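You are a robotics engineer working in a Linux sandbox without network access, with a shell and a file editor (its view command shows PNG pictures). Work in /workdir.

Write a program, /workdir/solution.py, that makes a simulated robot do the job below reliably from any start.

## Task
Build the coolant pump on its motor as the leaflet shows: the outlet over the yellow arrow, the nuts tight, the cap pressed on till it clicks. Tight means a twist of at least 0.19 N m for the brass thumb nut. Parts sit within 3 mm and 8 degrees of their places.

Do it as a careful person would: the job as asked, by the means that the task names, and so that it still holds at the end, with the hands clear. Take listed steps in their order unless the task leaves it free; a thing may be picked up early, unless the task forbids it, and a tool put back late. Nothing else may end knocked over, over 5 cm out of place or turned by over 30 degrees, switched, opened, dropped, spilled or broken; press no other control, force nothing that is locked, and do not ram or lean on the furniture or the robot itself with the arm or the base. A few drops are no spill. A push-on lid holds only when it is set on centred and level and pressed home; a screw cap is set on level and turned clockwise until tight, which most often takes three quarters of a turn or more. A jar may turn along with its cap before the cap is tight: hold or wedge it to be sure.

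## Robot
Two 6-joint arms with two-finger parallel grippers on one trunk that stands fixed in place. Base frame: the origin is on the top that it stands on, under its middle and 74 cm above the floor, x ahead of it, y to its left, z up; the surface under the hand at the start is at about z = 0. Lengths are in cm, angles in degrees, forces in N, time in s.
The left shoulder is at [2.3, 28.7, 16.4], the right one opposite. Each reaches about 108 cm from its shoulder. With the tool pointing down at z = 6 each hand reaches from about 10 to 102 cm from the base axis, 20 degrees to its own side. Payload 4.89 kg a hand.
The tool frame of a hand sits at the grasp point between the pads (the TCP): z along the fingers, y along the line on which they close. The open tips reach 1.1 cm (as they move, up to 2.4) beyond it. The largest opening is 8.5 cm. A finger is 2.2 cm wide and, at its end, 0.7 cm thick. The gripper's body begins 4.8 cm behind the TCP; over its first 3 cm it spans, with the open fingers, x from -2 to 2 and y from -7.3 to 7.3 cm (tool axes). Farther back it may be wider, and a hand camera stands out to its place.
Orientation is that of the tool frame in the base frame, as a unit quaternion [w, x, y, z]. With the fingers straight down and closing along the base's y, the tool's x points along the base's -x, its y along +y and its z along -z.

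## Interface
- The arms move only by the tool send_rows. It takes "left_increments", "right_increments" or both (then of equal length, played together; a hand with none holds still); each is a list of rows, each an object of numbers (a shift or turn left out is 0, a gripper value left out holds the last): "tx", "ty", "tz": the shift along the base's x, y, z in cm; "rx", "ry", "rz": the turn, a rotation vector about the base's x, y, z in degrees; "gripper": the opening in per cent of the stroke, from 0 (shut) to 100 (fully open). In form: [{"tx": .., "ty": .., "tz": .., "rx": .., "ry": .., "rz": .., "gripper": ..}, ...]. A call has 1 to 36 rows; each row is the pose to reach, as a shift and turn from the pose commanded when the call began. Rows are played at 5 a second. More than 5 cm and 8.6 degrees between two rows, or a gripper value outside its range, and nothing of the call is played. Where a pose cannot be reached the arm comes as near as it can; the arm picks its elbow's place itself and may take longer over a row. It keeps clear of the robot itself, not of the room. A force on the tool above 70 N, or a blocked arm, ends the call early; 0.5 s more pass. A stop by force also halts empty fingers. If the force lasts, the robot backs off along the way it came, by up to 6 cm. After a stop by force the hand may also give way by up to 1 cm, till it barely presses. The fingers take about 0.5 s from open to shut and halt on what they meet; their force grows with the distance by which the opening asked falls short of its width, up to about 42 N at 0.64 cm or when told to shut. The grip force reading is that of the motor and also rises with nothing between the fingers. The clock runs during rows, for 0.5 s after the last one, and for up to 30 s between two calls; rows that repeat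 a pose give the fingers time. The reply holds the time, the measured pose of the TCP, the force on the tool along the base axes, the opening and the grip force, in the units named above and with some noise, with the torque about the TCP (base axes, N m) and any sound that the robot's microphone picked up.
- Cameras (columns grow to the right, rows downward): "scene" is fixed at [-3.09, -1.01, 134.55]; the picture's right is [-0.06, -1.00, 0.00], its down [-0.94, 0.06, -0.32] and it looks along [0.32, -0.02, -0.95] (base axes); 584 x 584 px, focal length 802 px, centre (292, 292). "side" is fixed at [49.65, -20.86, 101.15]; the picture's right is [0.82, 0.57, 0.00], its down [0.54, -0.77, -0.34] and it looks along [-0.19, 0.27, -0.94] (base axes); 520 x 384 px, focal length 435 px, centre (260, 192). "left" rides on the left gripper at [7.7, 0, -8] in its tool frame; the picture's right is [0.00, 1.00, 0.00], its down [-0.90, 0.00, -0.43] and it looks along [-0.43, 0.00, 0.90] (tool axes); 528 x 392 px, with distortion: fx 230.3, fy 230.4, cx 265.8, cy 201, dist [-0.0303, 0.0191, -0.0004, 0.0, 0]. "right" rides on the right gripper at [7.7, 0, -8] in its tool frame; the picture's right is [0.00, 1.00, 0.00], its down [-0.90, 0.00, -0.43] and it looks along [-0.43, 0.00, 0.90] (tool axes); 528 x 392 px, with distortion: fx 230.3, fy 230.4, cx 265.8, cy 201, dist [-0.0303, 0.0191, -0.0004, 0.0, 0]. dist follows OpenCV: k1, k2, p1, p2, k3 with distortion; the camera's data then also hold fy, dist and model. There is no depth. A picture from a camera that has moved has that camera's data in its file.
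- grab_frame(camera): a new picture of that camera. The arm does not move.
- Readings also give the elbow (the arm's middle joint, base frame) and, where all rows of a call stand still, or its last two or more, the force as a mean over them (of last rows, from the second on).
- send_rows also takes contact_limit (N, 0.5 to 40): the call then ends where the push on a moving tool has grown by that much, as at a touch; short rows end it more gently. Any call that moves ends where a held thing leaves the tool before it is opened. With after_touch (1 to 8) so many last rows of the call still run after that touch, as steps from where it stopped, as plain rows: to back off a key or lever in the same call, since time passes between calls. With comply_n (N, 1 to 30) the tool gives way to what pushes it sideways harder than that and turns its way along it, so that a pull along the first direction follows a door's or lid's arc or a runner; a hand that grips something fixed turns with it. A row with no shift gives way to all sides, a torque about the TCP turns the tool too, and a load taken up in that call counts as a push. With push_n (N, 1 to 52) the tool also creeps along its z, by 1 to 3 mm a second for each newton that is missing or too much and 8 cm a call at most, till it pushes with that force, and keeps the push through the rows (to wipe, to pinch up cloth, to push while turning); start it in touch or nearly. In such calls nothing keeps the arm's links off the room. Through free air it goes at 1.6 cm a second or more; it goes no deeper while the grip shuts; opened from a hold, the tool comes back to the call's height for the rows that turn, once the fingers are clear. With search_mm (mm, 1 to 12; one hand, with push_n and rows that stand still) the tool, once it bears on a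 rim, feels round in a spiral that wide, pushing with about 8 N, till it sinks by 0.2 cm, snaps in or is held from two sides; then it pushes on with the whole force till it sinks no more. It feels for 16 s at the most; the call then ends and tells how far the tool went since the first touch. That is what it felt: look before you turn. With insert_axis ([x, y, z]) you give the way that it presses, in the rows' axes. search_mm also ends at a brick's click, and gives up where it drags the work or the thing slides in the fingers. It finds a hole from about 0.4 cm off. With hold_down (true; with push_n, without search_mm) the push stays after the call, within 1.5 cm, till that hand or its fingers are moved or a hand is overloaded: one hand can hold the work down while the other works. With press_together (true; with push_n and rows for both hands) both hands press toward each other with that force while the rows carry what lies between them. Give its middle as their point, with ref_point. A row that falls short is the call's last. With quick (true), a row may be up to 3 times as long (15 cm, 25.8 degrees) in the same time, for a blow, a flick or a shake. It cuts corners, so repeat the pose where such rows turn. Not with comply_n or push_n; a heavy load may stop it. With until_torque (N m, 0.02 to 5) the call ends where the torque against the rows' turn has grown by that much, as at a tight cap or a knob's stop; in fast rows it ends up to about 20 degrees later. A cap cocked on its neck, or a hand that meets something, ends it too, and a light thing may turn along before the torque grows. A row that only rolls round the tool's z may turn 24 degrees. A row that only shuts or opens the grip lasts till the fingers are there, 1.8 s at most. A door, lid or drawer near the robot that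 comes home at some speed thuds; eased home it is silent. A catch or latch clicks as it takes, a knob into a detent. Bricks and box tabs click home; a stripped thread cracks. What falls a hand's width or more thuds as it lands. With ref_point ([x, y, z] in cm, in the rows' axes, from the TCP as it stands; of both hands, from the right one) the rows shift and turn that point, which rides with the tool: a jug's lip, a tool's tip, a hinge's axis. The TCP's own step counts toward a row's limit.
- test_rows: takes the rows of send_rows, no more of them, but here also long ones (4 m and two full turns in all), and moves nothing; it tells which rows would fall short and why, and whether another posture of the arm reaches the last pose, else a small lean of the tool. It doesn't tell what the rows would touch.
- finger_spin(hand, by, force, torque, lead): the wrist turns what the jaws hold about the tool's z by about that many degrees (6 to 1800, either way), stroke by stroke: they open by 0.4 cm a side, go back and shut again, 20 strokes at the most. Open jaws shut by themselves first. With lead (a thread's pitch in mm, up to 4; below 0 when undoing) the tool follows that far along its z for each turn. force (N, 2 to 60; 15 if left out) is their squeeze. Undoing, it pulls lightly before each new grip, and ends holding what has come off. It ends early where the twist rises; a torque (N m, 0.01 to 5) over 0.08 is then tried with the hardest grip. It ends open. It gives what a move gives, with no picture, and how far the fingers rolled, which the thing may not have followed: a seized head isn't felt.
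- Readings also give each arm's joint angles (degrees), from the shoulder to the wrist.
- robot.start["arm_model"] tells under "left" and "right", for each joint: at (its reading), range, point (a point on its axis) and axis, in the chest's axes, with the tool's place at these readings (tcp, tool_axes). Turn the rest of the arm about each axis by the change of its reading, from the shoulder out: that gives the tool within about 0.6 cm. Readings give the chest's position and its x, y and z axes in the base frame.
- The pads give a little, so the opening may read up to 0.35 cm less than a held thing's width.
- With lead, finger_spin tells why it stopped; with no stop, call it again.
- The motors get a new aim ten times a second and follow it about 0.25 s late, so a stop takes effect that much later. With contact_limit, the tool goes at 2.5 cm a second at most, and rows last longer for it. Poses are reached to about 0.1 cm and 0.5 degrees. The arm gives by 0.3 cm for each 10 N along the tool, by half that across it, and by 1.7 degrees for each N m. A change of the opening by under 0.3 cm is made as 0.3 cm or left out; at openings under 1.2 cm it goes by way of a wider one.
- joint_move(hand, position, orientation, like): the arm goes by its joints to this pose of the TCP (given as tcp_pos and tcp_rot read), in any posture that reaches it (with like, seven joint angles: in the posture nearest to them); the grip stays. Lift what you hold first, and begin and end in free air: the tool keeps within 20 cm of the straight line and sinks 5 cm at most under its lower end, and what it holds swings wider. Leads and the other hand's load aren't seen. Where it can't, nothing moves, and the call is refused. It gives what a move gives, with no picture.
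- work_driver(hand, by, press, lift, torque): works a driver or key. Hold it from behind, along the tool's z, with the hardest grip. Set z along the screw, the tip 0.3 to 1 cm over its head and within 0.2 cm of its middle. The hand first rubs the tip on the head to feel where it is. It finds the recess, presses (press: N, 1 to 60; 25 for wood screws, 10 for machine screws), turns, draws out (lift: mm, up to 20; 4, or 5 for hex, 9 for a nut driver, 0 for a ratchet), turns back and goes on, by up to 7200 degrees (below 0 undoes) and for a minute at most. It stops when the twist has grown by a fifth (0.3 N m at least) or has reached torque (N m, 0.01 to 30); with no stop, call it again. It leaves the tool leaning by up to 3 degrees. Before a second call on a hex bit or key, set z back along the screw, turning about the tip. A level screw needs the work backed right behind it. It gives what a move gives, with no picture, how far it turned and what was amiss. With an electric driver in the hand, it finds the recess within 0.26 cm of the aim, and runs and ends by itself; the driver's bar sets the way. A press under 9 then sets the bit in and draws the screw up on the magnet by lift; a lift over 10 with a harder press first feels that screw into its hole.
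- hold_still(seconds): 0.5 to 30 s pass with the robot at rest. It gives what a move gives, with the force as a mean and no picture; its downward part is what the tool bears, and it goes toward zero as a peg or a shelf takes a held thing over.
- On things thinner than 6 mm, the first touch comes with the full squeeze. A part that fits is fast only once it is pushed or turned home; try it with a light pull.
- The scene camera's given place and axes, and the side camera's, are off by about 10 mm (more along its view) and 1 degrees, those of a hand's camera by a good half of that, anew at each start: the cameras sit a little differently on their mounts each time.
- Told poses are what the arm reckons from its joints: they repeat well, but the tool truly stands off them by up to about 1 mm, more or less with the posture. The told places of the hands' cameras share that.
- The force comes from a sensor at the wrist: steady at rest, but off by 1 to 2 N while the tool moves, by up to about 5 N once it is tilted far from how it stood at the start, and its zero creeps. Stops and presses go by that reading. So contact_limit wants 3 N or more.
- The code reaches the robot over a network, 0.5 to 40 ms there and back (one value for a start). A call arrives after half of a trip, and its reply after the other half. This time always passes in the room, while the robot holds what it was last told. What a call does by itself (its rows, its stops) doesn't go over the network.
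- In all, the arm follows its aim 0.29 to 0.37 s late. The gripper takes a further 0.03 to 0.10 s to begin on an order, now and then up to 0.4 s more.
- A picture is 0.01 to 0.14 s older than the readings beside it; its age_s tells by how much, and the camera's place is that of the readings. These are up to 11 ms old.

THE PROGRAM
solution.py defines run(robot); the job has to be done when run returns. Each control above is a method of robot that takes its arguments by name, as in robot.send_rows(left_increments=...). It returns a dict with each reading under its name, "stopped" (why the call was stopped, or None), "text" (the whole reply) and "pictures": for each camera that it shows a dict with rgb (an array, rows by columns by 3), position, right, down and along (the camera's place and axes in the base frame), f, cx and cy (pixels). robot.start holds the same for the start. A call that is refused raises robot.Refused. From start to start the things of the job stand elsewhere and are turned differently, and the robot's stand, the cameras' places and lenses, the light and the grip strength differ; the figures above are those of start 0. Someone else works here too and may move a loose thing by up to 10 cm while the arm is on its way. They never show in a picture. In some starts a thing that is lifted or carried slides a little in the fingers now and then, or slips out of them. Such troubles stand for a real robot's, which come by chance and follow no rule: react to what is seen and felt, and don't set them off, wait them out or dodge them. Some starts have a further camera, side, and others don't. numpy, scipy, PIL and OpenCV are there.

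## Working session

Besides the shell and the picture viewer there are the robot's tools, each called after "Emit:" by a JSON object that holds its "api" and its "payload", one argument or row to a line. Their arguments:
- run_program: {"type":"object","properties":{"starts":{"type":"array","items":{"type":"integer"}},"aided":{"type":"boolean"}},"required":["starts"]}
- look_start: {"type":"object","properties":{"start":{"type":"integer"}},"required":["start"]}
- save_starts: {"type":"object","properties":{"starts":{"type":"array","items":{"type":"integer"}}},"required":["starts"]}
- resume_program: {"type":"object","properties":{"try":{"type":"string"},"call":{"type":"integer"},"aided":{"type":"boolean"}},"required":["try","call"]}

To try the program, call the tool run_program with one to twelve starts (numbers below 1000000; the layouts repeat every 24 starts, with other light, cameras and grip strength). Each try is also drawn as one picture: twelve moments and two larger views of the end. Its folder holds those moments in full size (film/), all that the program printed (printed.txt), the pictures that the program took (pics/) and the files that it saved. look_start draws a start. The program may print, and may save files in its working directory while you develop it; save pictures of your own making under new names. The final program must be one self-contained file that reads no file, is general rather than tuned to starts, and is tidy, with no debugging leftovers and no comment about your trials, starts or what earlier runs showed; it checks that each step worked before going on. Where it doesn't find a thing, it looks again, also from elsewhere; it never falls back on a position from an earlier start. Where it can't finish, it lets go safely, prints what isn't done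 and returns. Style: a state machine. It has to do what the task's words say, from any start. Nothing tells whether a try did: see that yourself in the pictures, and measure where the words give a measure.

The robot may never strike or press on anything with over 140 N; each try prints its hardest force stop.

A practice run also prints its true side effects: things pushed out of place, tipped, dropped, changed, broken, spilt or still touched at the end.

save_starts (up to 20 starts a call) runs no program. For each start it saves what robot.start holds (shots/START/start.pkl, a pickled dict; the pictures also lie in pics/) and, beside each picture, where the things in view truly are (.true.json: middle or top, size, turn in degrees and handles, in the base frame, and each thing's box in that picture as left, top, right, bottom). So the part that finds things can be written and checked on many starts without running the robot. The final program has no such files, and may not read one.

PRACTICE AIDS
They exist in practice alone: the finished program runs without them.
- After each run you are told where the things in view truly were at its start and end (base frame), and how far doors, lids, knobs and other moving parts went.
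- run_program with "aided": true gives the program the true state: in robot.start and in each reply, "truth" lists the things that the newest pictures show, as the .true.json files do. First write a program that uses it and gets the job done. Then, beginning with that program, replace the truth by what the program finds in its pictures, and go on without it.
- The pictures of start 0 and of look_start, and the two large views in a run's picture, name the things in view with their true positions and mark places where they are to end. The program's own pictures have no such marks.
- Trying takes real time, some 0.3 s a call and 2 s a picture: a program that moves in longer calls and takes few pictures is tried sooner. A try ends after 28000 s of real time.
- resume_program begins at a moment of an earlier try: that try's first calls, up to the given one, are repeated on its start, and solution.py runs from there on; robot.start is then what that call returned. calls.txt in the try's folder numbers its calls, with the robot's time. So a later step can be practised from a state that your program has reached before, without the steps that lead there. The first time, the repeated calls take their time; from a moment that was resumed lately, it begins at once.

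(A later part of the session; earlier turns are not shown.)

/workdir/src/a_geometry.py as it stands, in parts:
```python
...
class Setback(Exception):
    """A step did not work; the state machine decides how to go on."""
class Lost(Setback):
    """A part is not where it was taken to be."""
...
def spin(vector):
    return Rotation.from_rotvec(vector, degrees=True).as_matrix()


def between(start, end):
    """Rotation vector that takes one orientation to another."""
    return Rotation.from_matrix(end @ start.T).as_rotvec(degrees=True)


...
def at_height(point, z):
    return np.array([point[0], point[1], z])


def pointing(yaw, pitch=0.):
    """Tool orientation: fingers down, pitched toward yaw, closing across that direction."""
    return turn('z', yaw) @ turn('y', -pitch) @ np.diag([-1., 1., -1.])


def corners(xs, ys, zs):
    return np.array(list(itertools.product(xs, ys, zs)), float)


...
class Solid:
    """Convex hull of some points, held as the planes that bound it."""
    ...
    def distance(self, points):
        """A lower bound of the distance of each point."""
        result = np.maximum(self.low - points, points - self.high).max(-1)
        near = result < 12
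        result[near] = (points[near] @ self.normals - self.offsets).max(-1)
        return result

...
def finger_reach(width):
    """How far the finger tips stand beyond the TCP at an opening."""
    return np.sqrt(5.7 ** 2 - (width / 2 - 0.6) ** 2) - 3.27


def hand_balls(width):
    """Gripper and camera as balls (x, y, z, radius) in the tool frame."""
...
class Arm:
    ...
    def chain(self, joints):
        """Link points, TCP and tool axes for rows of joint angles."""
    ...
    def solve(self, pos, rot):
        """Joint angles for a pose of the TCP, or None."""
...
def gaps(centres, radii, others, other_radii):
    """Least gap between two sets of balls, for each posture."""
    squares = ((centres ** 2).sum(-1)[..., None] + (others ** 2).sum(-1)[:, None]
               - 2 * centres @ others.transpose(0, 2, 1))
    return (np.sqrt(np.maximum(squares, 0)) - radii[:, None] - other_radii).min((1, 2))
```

```bash
cd /workdir/src; cat > b_motion.py <<'E'


# ---------------------------------------------------------------- motion

class Hand:
    """One arm with its gripper and camera; keeps track of the pose that was commanded."""
    PARKED = np.array([90., -12., 35., 23., 90., 0.])

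    def __init__(self, cell, name, side):
        self.cell, self.name, self.side = cell, name, side
        start = cell.reply
        base = np.add(start['chest position'], start['arm_model'][name]['point'][0])
        self.arm = Arm(side, base)
        self.column = np.array([[at_height(base, 3), at_height(base, 10)]]), np.array([7.6, 6.4])
        self.aim = self.pose
        self.load = np.zeros((0, 4))
        self.mount = Mount(start['pictures'][name], *self.pose)

    def reading(self, key):
        return np.array(self.cell.reply[f'{self.name}_{key}'], float)

    @property
    def pose(self):
        return self.reading('tcp_pos'), Rotation.from_quat(
            np.roll(self.reading('tcp_rot'), -1)).as_matrix()

    @property
    def joints(self):
        return np.delete(self.reading('joint angles'), 2)

    @property
    def width(self):
        return float(self.reading('gripper_width'))

    @property
    def other(self):
        return next(hand for hand in self.cell.hands if hand is not self)

    def balls(self, joints=None, width=None):
        tool = np.vstack([hand_balls(self.width if width is None else width), self.load])
        return self.arm.balls(self.joints if joints is None else joints, tool)

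    def rows(self, poses):
        pos, rot = self.aim
        keys = ('tx', 'ty', 'tz', 'rx', 'ry', 'rz')
        return [dict(zip(keys, np.r_[p - pos, between(rot, r)].tolist())) for p, r in poses]

    def send(self, rows, width=None, **options):
        """Plays rows. Returns whether a touch or twist that was asked for ended them."""
        if width is not None:
            rows[0]['gripper'] = float(np.clip(100 * width / STROKE, 0, 100))
        pos, rot = self.aim
        shift = np.array([rows[-1].get(key, 0.) for key in ('tx', 'ty', 'tz')])
        twist = [rows[-1].get(key, 0.) for key in ('rx', 'ry', 'rz')]
        reply = self.cell.call('send_rows', **{self.name + '_increments': rows}, **options)
        stopped = reply['stopped'] or ''
        self.aim = pos + shift, spin(twist) @ rot
        if "row's line" in stopped:
            self.aim = pos + shift * ((self.pose[0] - pos) @ shift) / (shift @ shift), self.aim[1]
        elif stopped or 'push_n' in options:
            self.aim = self.pose
        if 'left the tool' in stopped:
            raise Lost('the part left the fingers')
        if stopped and 'asked' not in stopped and 'push_n' not in options:
            raise Setback(stopped)
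        if norm(self.aim[0] - self.pose[0]) > 0.7 or norm(between(self.aim[1], self.pose[1])) > 3:
            self.aim = self.pose
            raise Setback(f'the {self.name} arm fell short')
        return bool(stopped)

    def play(self, poses, width=None):
        """Passes through poses that lie a row apart, in as few calls as may be."""
        while poses:
            turns = [norm(between(self.aim[1], rot)) for _, rot in poses[:36]]
            count = next((i for i, angle in enumerate(turns) if angle > 160), len(turns))
            self.send(self.rows(poses[:count]), width)
            poses, width = poses[count:], None

    def line(self, pos, rot=None, step=4., width=None, **options):
        """Moves the TCP along a straight line."""
        start, axes = self.aim
        twist = between(axes, axes if rot is None else rot)
        count = int(min(36, max(norm(pos - start) / step, norm(twist) / 8) + 1))
        poses = [(start + (pos - start) * t, spin(twist * t) @ axes)
                 for t in np.arange(1, count + 1) / count]
        return self.send(self.rows(poses), width, **options)

    def rise(self, distance, step=3.):
        self.line(self.aim[0] + distance * UP, step=step)

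    def settle(self, pos):
        """Goes to a point in free air and takes out what the arm misses it by."""
        self.line(pos, step=2.)
        for _ in range(2):
            miss = pos - self.pose[0]
            if norm(miss[:2]) < 0.035:
                break
            self.line(self.aim[0] + miss)

    def lower(self, z, limit=6.):
        """Descends gently to a height. Returns whether it touched something."""
        return self.line(at_height(self.aim[0], z), step=0.3, contact_limit=limit)

    def set_width(self, width):
        self.send([{}], width)

    def roll_rows(self, angle, step=23., lead=0.):
        """Rows that roll the upright tool counter-clockwise, following a thread's lead."""
        count = int(abs(angle) // step + 1)
        return [dict(rz=angle * i / count, tz=lead * angle / 360 * i / count)
                for i in range(1, count + 1)]

    def sweep(self, path):
        """Poses, a row apart, along a path of joint angles."""
        poses = []
        for start, end in zip(path, path[1:]):
            for count in itertools.count(int(np.abs(end - start).max() // 10 + 1)):
                _, pos, rot = self.arm.chain(np.linspace(start, end, count + 1))
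                turns = Rotation.from_matrix(rot[1:] @ rot[:-1].transpose(0, 2, 1)).magnitude()
                if norm(np.diff(pos, axis=0), axis=1).max() < 4.5 and turns.max() < np.radians(8):
                    break
            poses += zip(pos[1:], rot[1:])
        return poses

    def accepts(self, poses):
        """Whether the robot itself finds these poses in reach, one after the other."""
        picks = np.unique(np.linspace(0, len(poses) - 1, 30).round().astype(int))
        try:
            reply = self.cell.robot.test_rows(
                **{self.name + '_increments': self.rows([poses[i] for i in picks])})
        except self.cell.robot.Refused:
            return True
        return 'fall short' not in reply['text']

    def travel(self, pos, rot, width=None):
        """Goes to a pose by a way that keeps clear of everything that is known."""
        goal = self.arm.solve(pos, rot)
        if goal is None:
            raise Setback(f'the {self.name} hand cannot reach {pos.round()}')
        for path in self.cell.routes(self, goal, max(self.width, width or 0)):
            poses = self.sweep(path)[:-1] + [(pos, rot)]
            if self.accepts(poses):
                return self.play(poses, width)
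        raise Setback(f'no clear way for the {self.name} hand to {pos.round()}')

    def parked(self):
        """The upright posture, with the shoulder turned away from the table."""
        joints = self.PARKED.copy()
        joints[5] = np.clip(self.joints[5] + joints[0] - self.joints[0], -150, 150)
        return joints

    def park(self):
        if np.abs(self.joints - self.PARKED)[:5].max() > 5:
            self.travel(*self.arm.pose(self.parked()))

    def look(self):
        picture = self.cell.robot.grab_frame(camera=self.name)['pictures'][self.name]
        arms = [hand.balls() for hand in (self, self.other)]
        centres = np.vstack([arms[0][0][0, :HAND.start], arms[1][0][0],
                             self.column[0][0], self.other.column[0][0]])
        radii = np.r_[arms[0][1][:HAND.start], arms[1][1], self.column[1], self.other.column[1]]
        return View(picture, self.mount, self.pose[0], self.width, (centres, radii))


class Cell:
    """The robot among the things on its table."""

    def __init__(self, robot):
        self.robot, self.reply = robot, robot.start
        self.hands = [Hand(self, 'left', 1), Hand(self, 'right', -1)]
        self.solids = {}
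        self.random = np.random.default_rng(0)

    def call(self, control, **arguments):
        self.reply = getattr(self.robot, control)(**arguments)
        return self.reply

    def clearance(self, hand, joints, width=None, ignore=(), other=None):
        """Least gap to anything for each posture; other is the other arm's posture."""
        centres, radii = hand.balls(joints, width)
        wrist, tool = (centres[:, WRIST], radii[WRIST]), (centres[:, HAND], radii[HAND])
        least = [gaps(*wrist, centres[:, UPPER_ARM], radii[UPPER_ARM]) - 0.8,
                 gaps(*tool, centres[:, FOREARM], radii[FOREARM]),
                 gaps(*wrist, *hand.column) - 0.8,
                 gaps(centres, radii, *hand.other.column) - 1,
                 gaps(centres, radii, *hand.other.balls(other)) - 1]
        if 'table' not in ignore:
            least.append((centres[..., 2] - radii).min(1))
        solids = POST + [solid for key, group in self.solids.items() if key not in ignore
                         for solid in group]
        least += [(solid.distance(centres) - radii).min(1) for solid in solids]
        return np.min(least, 0)

    def routes(self, hand, goal, width):
        """Yields clear paths of joint angles, the roomiest kind first."""
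        start = hand.joints
        ends = np.array([start, goal])
        nodes = np.vstack([ends, self.waypoints(hand, start, goal)])
        room = self.clearance(hand, nodes, width)
        weights = np.array([1.2, 1.2, 0.8, 0.3, 0.6, 0.6])

        def needed(joints, margin):
            apart = norm((joints[:, None] - ends)[..., :5], axis=-1)
            return np.minimum(margin, (room[:2] - 0.25 + 0.06 * apart).min(1))

        for margin in (3., 1.5, 0.5, -0.3):
            cost = norm((nodes[:, None] - nodes) * weights, axis=-1) + 5
            tight = room < needed(nodes, margin)
            cost[tight], cost[:, tight] = np.inf, np.inf
            clear = set()
            for _ in range(150):
                _, before = dijkstra(cost, indices=0, return_predecessors=True)
                if before[1] < 0:
                    break
                order = [1]
                while order[0]:
                    order.insert(0, before[order[0]])
                for a, b in zip(order, order[1:]):
                    if (a, b) not in clear:
                        count = int(np.abs(nodes[a] - nodes[b]).max() / 1.5) + 2
                        joints = np.linspace(nodes[a], nodes[b], count)
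                        if (self.clearance(hand, joints, width) < needed(joints, margin)).any():
                            break
                        clear.add((a, b))
                else:
                    yield nodes[order]
                cost[a, b] = np.inf

    def waypoints(self, hand, start, goal):
        """Postures above and behind both ends of a move, and some scattered between them."""
        nodes = []
        for joints, twin in ((start, goal), (goal, start)):
            pos, rot = hand.arm.pose(joints)
            for shift in (5 * UP, 12 * UP, 22 * UP, -8 * rot[:, 2], 10 * UP - 12 * rot[:, 2]):
                raised = hand.arm.solve(pos + shift, rot)
                if raised is not None:
                    nodes += [raised, np.r_[raised[:5], twin[5]]]
        for _ in range(70):
            joints = start + (goal - start) * self.random.uniform(0, 1, 1)
            stray = self.random.normal([0, -8, -15], [22, 18, 22])
            joints += np.r_[stray, stray[1] + stray[2], 0, self.random.normal(0, 25)]
            if np.all((joints > Arm.LOW) & (joints < Arm.HIGH)):
                nodes.append(joints)
        return np.array(nodes).reshape(-1, 6)
E
cat > c_pictures.py <<'E'


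# ---------------------------------------------------------------- pictures

def picture_axes(picture):
    axes = np.array([picture['right'], picture['down'], picture['along']], float).T
    return Rotation.from_matrix(axes).as_matrix()


class Mount:
    """Where a camera sits on its hand: as told, plus an error that is found from pictures."""

    def __init__(self, picture, tcp, rot):
        self.place = (np.array(picture['position']) - tcp) @ rot
        self.axes = rot.T @ picture_axes(picture)
        self.error = np.zeros(6)


def finger_solids(width):
    """What the fingers hide, in the tool frame."""
    tip, half = finger_reach(width), width / 2
    solids = []
    for side in (-1, 1):
        pad = corners((-1.2, 1.2), (half - 0.05, half + 1.1), (tip - 4, tip + 0.08))
        joint = corners((-1.5, 1.5), (half - 0.2, half + 2.4), (tip - 4.2,))
        link = corners((-2, 2), (half - 0.7, half + 4.4), (tip - 4.6, tip - 6.5))
        root = corners((-2, 2), (0.5, 7.4), (-8,))
        solids += [Solid(points * [1, side, 1])
                   for points in (pad, np.vstack([pad[2::4] - 0.3 * UP, joint]),
                                  np.vstack([link, root]))]
    return solids


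class View:
    """A picture of a hand camera, with the pose of the hand that took it."""

    def __init__(self, picture, mount, tcp, width, arms):
        self.rgb = np.ascontiguousarray(picture['rgb'])
        self.smooth = cv2.GaussianBlur(self.rgb.astype(np.float32), (0, 0), 0.55)
        self.mount, self.tcp, self.width, self.arms = mount, tcp, width, arms
        self.rot = picture_axes(picture) @ mount.axes.T
        self.focal = np.array([picture['f'], picture.get('fy', picture['f'])])
        self.centre = np.array([picture['cx'], picture['cy']]) - 0.5
        self.dist = np.array(picture.get('dist', np.zeros(5)), float)
        self.size = np.array(self.rgb.shape[1::-1])
        self.fingers = finger_solids(width)

    @property
    def eye(self):
        return self.tcp + self.rot @ (self.mount.place + self.mount.error[:3])

    @property
    def axes(self):
        return self.rot @ self.mount.axes @ spin(self.mount.error[3:])

    def project(self, points):
        local = (points - self.eye) @ self.axes
        flat = np.clip(local[..., :2] / np.maximum(local[..., 2:], 1e-3), -3, 3)
        k1, k2, p1, p2, k3 = self.dist
        r2 = (flat ** 2).sum(-1, keepdims=True)
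        gain = 1 + r2 * (k1 + r2 * (k2 + r2 * k3)) + 2 * (flat @ [p2, p1])[..., None]
        return (flat * gain + r2 * [p2, p1]) * self.focal + self.centre

    def bearings(self, pixels):
        """Unit rays of pixels in the camera's own frame."""
        flat = ((np.asarray(pixels, float) - self.centre) / self.focal).reshape(-1, 1, 2)
        flat = cv2.undistortPoints(flat, np.eye(3), self.dist).reshape(-1, 2)
        rays = np.c_[flat, np.ones(len(flat))]
        return rays / norm(rays, axis=1, keepdims=True)

    def on_plane(self, pixels, z):
        rays = self.bearings(pixels) @ self.axes.T
        return self.eye + rays * (z - self.eye[2]) / np.minimum(rays[:, 2:], -0.05)
E
cd /workdir; cat > dev/build.sh <<'E'
#!/bin/sh
cat /workdir/src/[a-z]_*.py > /workdir/dev/pump.py
E
chmod +x dev/build.sh; dev/build.sh
cat > solution.py <<'E'
import sys,pickle,time; sys.path.insert(0,'/workdir/dev')
from pump import *
def run(robot):
    t0=time.time()
    cell=Cell(robot); D=[]
    for hand in cell.hands:
        hand.line(at_height(hand.aim[0],max(hand.aim[0][2],40)))
    cell.solids['unknown']=[Solid(corners((35,95),(-40,50),(0,27)))]
    cell.hands[1].park()
    for hand in cell.hands:
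        s=hand.side
        for x,y,yaw in((42,9,0),(42,9,65),(28,14,115),(28,14,-70),(14,13,-165)):
            hand.travel(np.array([x,s*y,40.]),pointing(s*yaw))
            r=robot.grab_frame(camera=hand.name)
            D.append(dict(hand=hand.name,picture=r['pictures'][hand.name],reply={k:v for k,v in cell.reply.items() if k not in('pictures','truth')},truth=r.get('truth')))
            print(hand.name,cell.reply['time_s'],round(time.time()-t0,1),hand.pose[0],hand.joints)
        if s>0: hand.park()
    pickle.dump(dict(start=robot.start,shots=D),open('survey.pkl','wb'))
E
```

```text
(no output)
```

Emit:
{"api": "run_program", "payload": {
  "starts": [0,1,2,9],
  "aided": true
}}

```text
start 0: the program crashed; ended at 21 s after 354 calls; force stops 0; side effects: none; picture: runs/022_start0/film.png
truly, at the start (base frame, cm): pump motor middle [44.3, -22.5, 8.9], turned -116.0 degrees; white rear casing middle [36.2, -8.8, 2.1], turned -138.0 degrees; ceramic spindle middle [30.8, 26.5, 3.4], turned -68.0 degrees; carbon thrust ring middle [30.6, 21.6, 1.7], turned -68.0 degrees; carbon thrust ring middle [34.5, 23.2, 1.7], turned -68.0 degrees; green impeller middle [27.5, -1.5, 1.5], turned 87.0 degrees; red casing seal middle [34.9, 16.3, 1.6], turned -68.0 degrees; black front casing middle [20.2, -16.2, 2.3], turned -163.0 degrees; brass inlet strainer middle [23.0, 5.8, 1.1], turned -51.0 degrees; brass thumb nut middle [44.5, -6.0, 0.8], turned -74.0 degrees; brass thumb nut middle [31.7, -21.7, 0.8], turned 28.0 degrees; brass thumb nut middle [21.8, -29.4, 0.8], turned -66.0 degrees; orange inlet cap middle [44.9, 0.2, 0.9], turned -149.0 degrees; pump leaflet middle [67.5, 0.9, 13.3], turned -97.0 degrees; pump parts board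 middle [32.3, 22.8, 1.1], turned -68.0 degrees
truly, at the end (base frame, cm): pump motor middle [44.3, -22.5, 8.9], turned -116.0 degrees; white rear casing middle [36.2, -8.8, 2.1], turned -138.0 degrees; ceramic spindle middle [30.8, 26.5, 3.4], turned -68.0 degrees; carbon thrust ring middle [30.6, 21.6, 1.7], turned -68.0 degrees; carbon thrust ring middle [34.5, 23.2, 1.7], turned -68.0 degrees; green impeller middle [27.5, -1.5, 1.5], turned 87.0 degrees; red casing seal middle [34.9, 16.3, 1.6], turned -68.0 degrees; black front casing middle [20.2, -16.2, 2.3], turned -163.0 degrees; brass inlet strainer middle [23.0, 5.8, 1.1], turned -51.0 degrees; brass thumb nut middle [44.5, -6.0, 0.8], turned -74.0 degrees; brass thumb nut middle [31.7, -21.7, 0.8], turned 28.0 degrees; brass thumb nut middle [21.8, -29.4, 0.8], turned -66.0 degrees; orange inlet cap middle [44.9, 0.2, 0.9], turned -149.0 degrees; pump parts board middle [32.3, 22.8, 1.1], turned -68.0 degrees
left 9.1 9.9 [41.96  8.98 40.01] [26.7 -2.6 84.8 82.3 90.1 26.7]
left 11.6 12.7 [41.97  8.97 39.98] [26.7 -2.5 84.7 82.2 90.1 91.8]
left 13.7 15.4 [27.95 14.   40.03] [ 29.7 -21.3  99.2  78.1  89.9 144.9]
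Traceback (most recent call last):
  File "solution.py", line 13, in run
    hand.travel(np.array([x,s*y,40.]),pointing(s*yaw))
    ~~~~~~~~~~~^^^^^^^^^^^^^^^^^^^^^^^^^^^^^^^^^^^^^^^
  File "/workdir/dev/pump.py", line 344, in travel
    raise Setback(f'no clear way for the {self.name} hand to {pos.round()}')
pump.Setback: no clear way for the left hand to [28. 14. 40.]

start 1: the program crashed; ended at 20 s after 354 calls; force stops 0; side effects: none; picture: runs/022_start1/film.png
truly, at the start (base frame, cm): pump motor middle [23.5, 12.5, 8.9], turned -93.0 degrees; white rear casing middle [22.5, 31.5, 2.1], turned 32.0 degrees; ceramic spindle middle [40.9, 38.3, 3.4], turned -87.0 degrees; carbon thrust ring middle [39.1, 33.7, 1.7], turned -87.0 degrees; carbon thrust ring middle [43.3, 33.9, 1.7], turned -87.0 degrees; green impeller middle [20.4, 45.6, 1.5], turned 177.0 degrees; red casing seal middle [41.4, 27.3, 1.6], turned -87.0 degrees; black front casing middle [23.2, -17.9, 2.3], turned 113.0 degrees; brass inlet strainer middle [51.4, 22.5, 1.1], turned 172.0 degrees; brass thumb nut middle [31.7, 20.2, 0.8], turned 177.0 degrees; brass thumb nut middle [40.8, -20.6, 0.8], turned -53.0 degrees; brass thumb nut middle [24.2, 1.1, 0.8], turned 121.0 degrees; orange inlet cap middle [39.7, 2.0, 0.9], turned 56.0 degrees; pump leaflet middle [69.6, 7.0, 13.3], turned -94.0 degrees; pump parts board middle [41.1, 34.3, 1.1], turned -87.0 degrees
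truly, at the end (base frame, cm): pump motor middle [23.5, 12.5, 8.9], turned -93.0 degrees; white rear casing middle [22.5, 31.5, 2.1], turned 32.0 degrees; ceramic spindle middle [40.9, 38.3, 3.4], turned -87.0 degrees; carbon thrust ring middle [39.1, 33.7, 1.7], turned -87.0 degrees; carbon thrust ring middle [43.3, 33.9, 1.7], turned -87.0 degrees; green impeller middle [20.4, 45.6, 1.5], turned 177.0 degrees; red casing seal middle [41.4, 27.3, 1.6], turned -87.0 degrees; black front casing middle [23.2, -17.9, 2.3], turned 113.0 degrees; brass inlet strainer middle [51.4, 22.5, 1.1], turned 172.0 degrees; brass thumb nut middle [31.7, 20.2, 0.8], turned 177.0 degrees; brass thumb nut middle [40.8, -20.6, 0.8], turned -53.0 degrees; brass thumb nut middle [24.2, 1.1, 0.8], turned 121.0 degrees; orange inlet cap middle [39.7, 2.0, 0.9], turned 56.0 degrees
left 9.9 9.8 [41.97  8.97 40.04] [26.7 -2.5 84.6 82.1 90.2 26.7]
left 12.4 12.7 [41.96  8.96 40.03] [26.6 -2.4 84.5 82.  90.  91.7]
left 14.5 14.9 [27.96 14.02 40.01] [ 29.8 -21.2  99.2  78.   90.  144.8]
Traceback (most recent call last):
  File "solution.py", line 13, in run
    hand.travel(np.array([x,s*y,40.]),pointing(s*yaw))
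    ~~~~~~~~~~~^^^^^^^^^^^^^^^^^^^^^^^^^^^^^^^^^^^^^^^
  File "/workdir/dev/pump.py", line 344, in travel
    raise Setback(f'no clear way for the {self.name} hand to {pos.round()}')
pump.Setback: no clear way for the left hand to [28. 14. 40.]

start 2: the program crashed; ended at 18 s after 354 calls; force stops 0; side effects: none; picture: runs/022_start2/film.png
truly, at the start (base frame, cm): pump motor middle [18.7, 8.9, 8.9], turned -19.0 degrees; white rear casing middle [23.1, 39.5, 2.1], turned 3.0 degrees; ceramic spindle middle [33.0, 30.5, 3.4], turned -91.0 degrees; carbon thrust ring middle [30.9, 26.0, 1.7], turned -91.0 degrees; carbon thrust ring middle [35.1, 26.0, 1.7], turned -91.0 degrees; green impeller middle [23.2, 29.4, 1.5], turned -63.0 degrees; red casing seal middle [32.9, 19.5, 1.6], turned -91.0 degrees; black front casing middle [37.6, -14.3, 2.3], turned 79.0 degrees; brass inlet strainer middle [45.5, 23.6, 1.1], turned -72.0 degrees; brass thumb nut middle [45.6, -29.9, 0.8], turned 76.0 degrees; brass thumb nut middle [14.3, -16.2, 0.8], turned 161.0 degrees; brass thumb nut middle [32.2, 4.4, 0.8], turned -179.0 degrees; orange inlet cap middle [19.9, -23.8, 0.9], turned -117.0 degrees; pump leaflet middle [61.6, 6.4, 13.3], turned -87.0 degrees; pump parts board middle [32.9, 26.5, 1.1], turned -91.0 degrees
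truly, at the end (base frame, cm): pump motor middle [18.7, 8.9, 8.9], turned -19.0 degrees; white rear casing middle [23.1, 39.5, 2.1], turned 3.0 degrees; ceramic spindle middle [33.0, 30.5, 3.4], turned -91.0 degrees; carbon thrust ring middle [30.9, 26.0, 1.7], turned -91.0 degrees; carbon thrust ring middle [35.1, 26.0, 1.7], turned -91.0 degrees; green impeller middle [23.2, 29.4, 1.5], turned -63.0 degrees; red casing seal middle [32.9, 19.5, 1.6], turned -91.0 degrees; black front casing middle [37.6, -14.3, 2.3], turned 79.0 degrees; brass inlet strainer middle [45.5, 23.6, 1.1], turned -72.0 degrees; brass thumb nut middle [45.6, -29.9, 0.8], turned 76.0 degrees; brass thumb nut middle [14.3, -16.2, 0.8], turned 161.0 degrees; brass thumb nut middle [32.2, 4.4, 0.8], turned -179.0 degrees; orange inlet cap middle [19.9, -23.8, 0.9], turned -117.0 degrees; pump parts board middle [32.9, 26.5, 1.1], turned -91.0 degrees
left 7.7 7.4 [41.95  8.95 39.97] [26.8 -2.5 84.7 82.3 90.2 26.8]
left 10.1 10.1 [41.98  8.96 39.96] [26.7 -2.4 84.6 82.1 90.1 91.9]
left 12.2 12.9 [27.99 13.98 40.01] [ 29.8 -21.2  99.1  78.   90.  144.8]
Traceback (most recent call last):
  File "solution.py", line 13, in run
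    hand.travel(np.array([x,s*y,40.]),pointing(s*yaw))
    ~~~~~~~~~~~^^^^^^^^^^^^^^^^^^^^^^^^^^^^^^^^^^^^^^^
  File "/workdir/dev/pump.py", line 344, in travel
    raise Setback(f'no clear way for the {self.name} hand to {pos.round()}')
pump.Setback: no clear way for the left hand to [28. 14. 40.]

start 9: the program crashed; ended at 21 s after 354 calls; force stops 0; side effects: none; picture: runs/022_start9/film.png
truly, at the start (base frame, cm): pump motor middle [34.0, 19.8, 8.9], turned -179.0 degrees; white rear casing middle [13.5, 22.1, 2.1], turned 63.0 degrees; ceramic spindle middle [35.0, 43.0, 3.4], turned -90.0 degrees; carbon thrust ring middle [33.0, 38.5, 1.7], turned -90.0 degrees; carbon thrust ring middle [37.2, 38.5, 1.7], turned -90.0 degrees; green impeller middle [23.7, 51.6, 1.5], turned -175.0 degrees; red casing seal middle [35.0, 32.0, 1.6], turned -90.0 degrees; black front casing middle [18.4, -2.3, 2.3], turned -71.0 degrees; brass inlet strainer middle [43.1, 43.1, 1.1], turned -60.0 degrees; brass thumb nut middle [18.4, -13.6, 0.8], turned 28.0 degrees; brass thumb nut middle [47.7, 8.5, 0.8], turned 142.0 degrees; brass thumb nut middle [45.4, 13.1, 0.8], turned -89.0 degrees; orange inlet cap middle [29.5, 0.0, 0.9], turned 29.0 degrees; pump leaflet middle [61.8, 20.5, 13.3], turned -91.0 degrees
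truly, at the end (base frame, cm): pump motor middle [34.0, 19.8, 8.9], turned -179.0 degrees; white rear casing middle [13.5, 22.1, 2.1], turned 63.0 degrees; ceramic spindle middle [35.0, 43.0, 3.4], turned -90.0 degrees; carbon thrust ring middle [33.0, 38.5, 1.7], turned -90.0 degrees; carbon thrust ring middle [37.2, 38.5, 1.7], turned -90.0 degrees; green impeller middle [23.7, 51.6, 1.5], turned -175.0 degrees; red casing seal middle [35.0, 32.0, 1.6], turned -90.0 degrees; black front casing middle [18.4, -2.3, 2.3], turned -71.0 degrees; brass inlet strainer middle [43.1, 43.1, 1.1], turned -60.0 degrees; brass thumb nut middle [18.4, -13.6, 0.8], turned 28.0 degrees; brass thumb nut middle [47.7, 8.5, 0.8], turned 142.0 degrees; brass thumb nut middle [45.4, 13.1, 0.8], turned -89.0 degrees; orange inlet cap middle [29.5, 0.0, 0.9], turned 29.0 degrees
left 10.8 12.4 [41.99  8.97 39.97] [26.7 -2.5 84.7 82.2 90.1 26.6]
left 13.2 15.6 [42.    8.96 40.04] [26.6 -2.5 84.6 82.1 90.  91.6]
left 15.3 18.2 [28.   13.99 40.01] [ 29.9 -21.2  99.1  78.1  90.2 145.2]
Traceback (most recent call last):
  File "solution.py", line 13, in run
    hand.travel(np.array([x,s*y,40.]),pointing(s*yaw))
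    ~~~~~~~~~~~^^^^^^^^^^^^^^^^^^^^^^^^^^^^^^^^^^^^^^^
  File "/workdir/dev/pump.py", line 344, in travel
    raise Setback(f'no clear way for the {self.name} hand to {pos.round()}')
pump.Setback: no clear way for the left hand to [28. 14. 40.]
```

```bash
cd /workdir; ls -la --time-style=full-iso runs/02[2-5]*/printed.txt; cat runs/025*/printed.txt
```

```text
-rw-r--r-- 1 agent agent 795 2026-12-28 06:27:16.206732894 +0000 runs/022_start0/printed.txt
-rw-r--r-- 1 agent agent 795 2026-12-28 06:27:13.346937192 +0000 runs/022_start1/printed.txt
-rw-r--r-- 1 agent agent 795 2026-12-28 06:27:10.178499872 +0000 runs/022_start2/printed.txt
-rw-r--r-- 1 agent agent 797 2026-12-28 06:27:19.975050509 +0000 runs/022_start9/printed.txtcat: 'runs/025*/printed.txt': No such file or directory
```

```bash
cd /workdir; python3 - <<'E'
p='src/b_motion.py'; s=open(p).read()
s=s.replace('''        pos, rot = self.aim
        keys = ('tx', 'ty', 'tz', 'rx', 'ry', 'rz')
        return [dict(zip(keys, np.r_[p - pos, between(rot, r)].tolist())) for p, r in poses]
''','''        """Poses as rows, with turns that run on past half a circle."""
        rows, last = [], np.zeros(3)
        for pos, rot in poses:
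            twist = between(self.aim[1], rot)
            other_way = twist * (1 - 360 / max(norm(twist), 1e-9))
            last = min(twist, other_way, key=lambda vector: norm(vector - last))
            rows.append(dict(zip(self.KEYS, np.r_[pos - self.aim[0], last].tolist())))
        return rows
''')
s=s.replace('''    PARKED = np.array([90., -12., 35., 23., 90., 0.])
''','''    PARKED = np.array([90., -12., 35., 23., 90., 0.])
    KEYS = ('tx', 'ty', 'tz', 'rx', 'ry', 'rz')
''')
s=s.replace('''        shift = np.array([rows[-1].get(key, 0.) for key in ('tx', 'ty', 'tz')])
        twist = [rows[-1].get(key, 0.) for key in ('rx', 'ry', 'rz')]
''','''        shift, twist = np.reshape([rows[-1].get(key, 0.) for key in self.KEYS], (2, 3))
''')
s=s.replace('''    def roll_rows(self, angle, step=23., lead=0.):
        """Rows that roll the upright tool counter-clockwise, following a thread's lead."""
        count = int(abs(angle) // step + 1)
        return [dict(rz=angle * i / count, tz=lead * angle / 360 * i / count)
                for i in range(1, count + 1)]
''','''    def roll_rows(self, angle, step=23.5, lead=0.):
        """Rows that roll the tool clockwise about its z and follow a thread's lead."""
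        axis = self.aim[1][:, 2]
        return [dict(zip(self.KEYS, np.r_[axis * lead * part / 360, axis * part].tolist()))
                for part in np.linspace(0, angle, int(abs(angle) // step) + 2)[1:]]

    def roll_to(self, joint):
        """Rolls the tool until the last joint has this angle."""
        self.send(self.roll_rows(self.side * (self.joints[5] - joint)))
''')
s=s.replace('''        for path in self.cell.routes(self, goal, max(self.width, width or 0)):
''','''        widest = max(self.width, width or 0)
        rolled = np.r_[self.joints[:5], np.clip(goal[5] - goal[0] + self.joints[0], -165, 165)]
        if abs(rolled[5] - self.joints[5]) > 50 and self.cell.clearance(
                self, np.linspace(self.joints, rolled, 24)).min() > 2.5:
            self.roll_to(rolled[5])
        for path in itertools.islice(self.cell.routes(self, goal, widest), 5):
''')
open(p,'w').write(s)
E
dev/build.sh; sed -i 's/^            print(hand.name.*$//' solution.py
```

```text
(no output)
```

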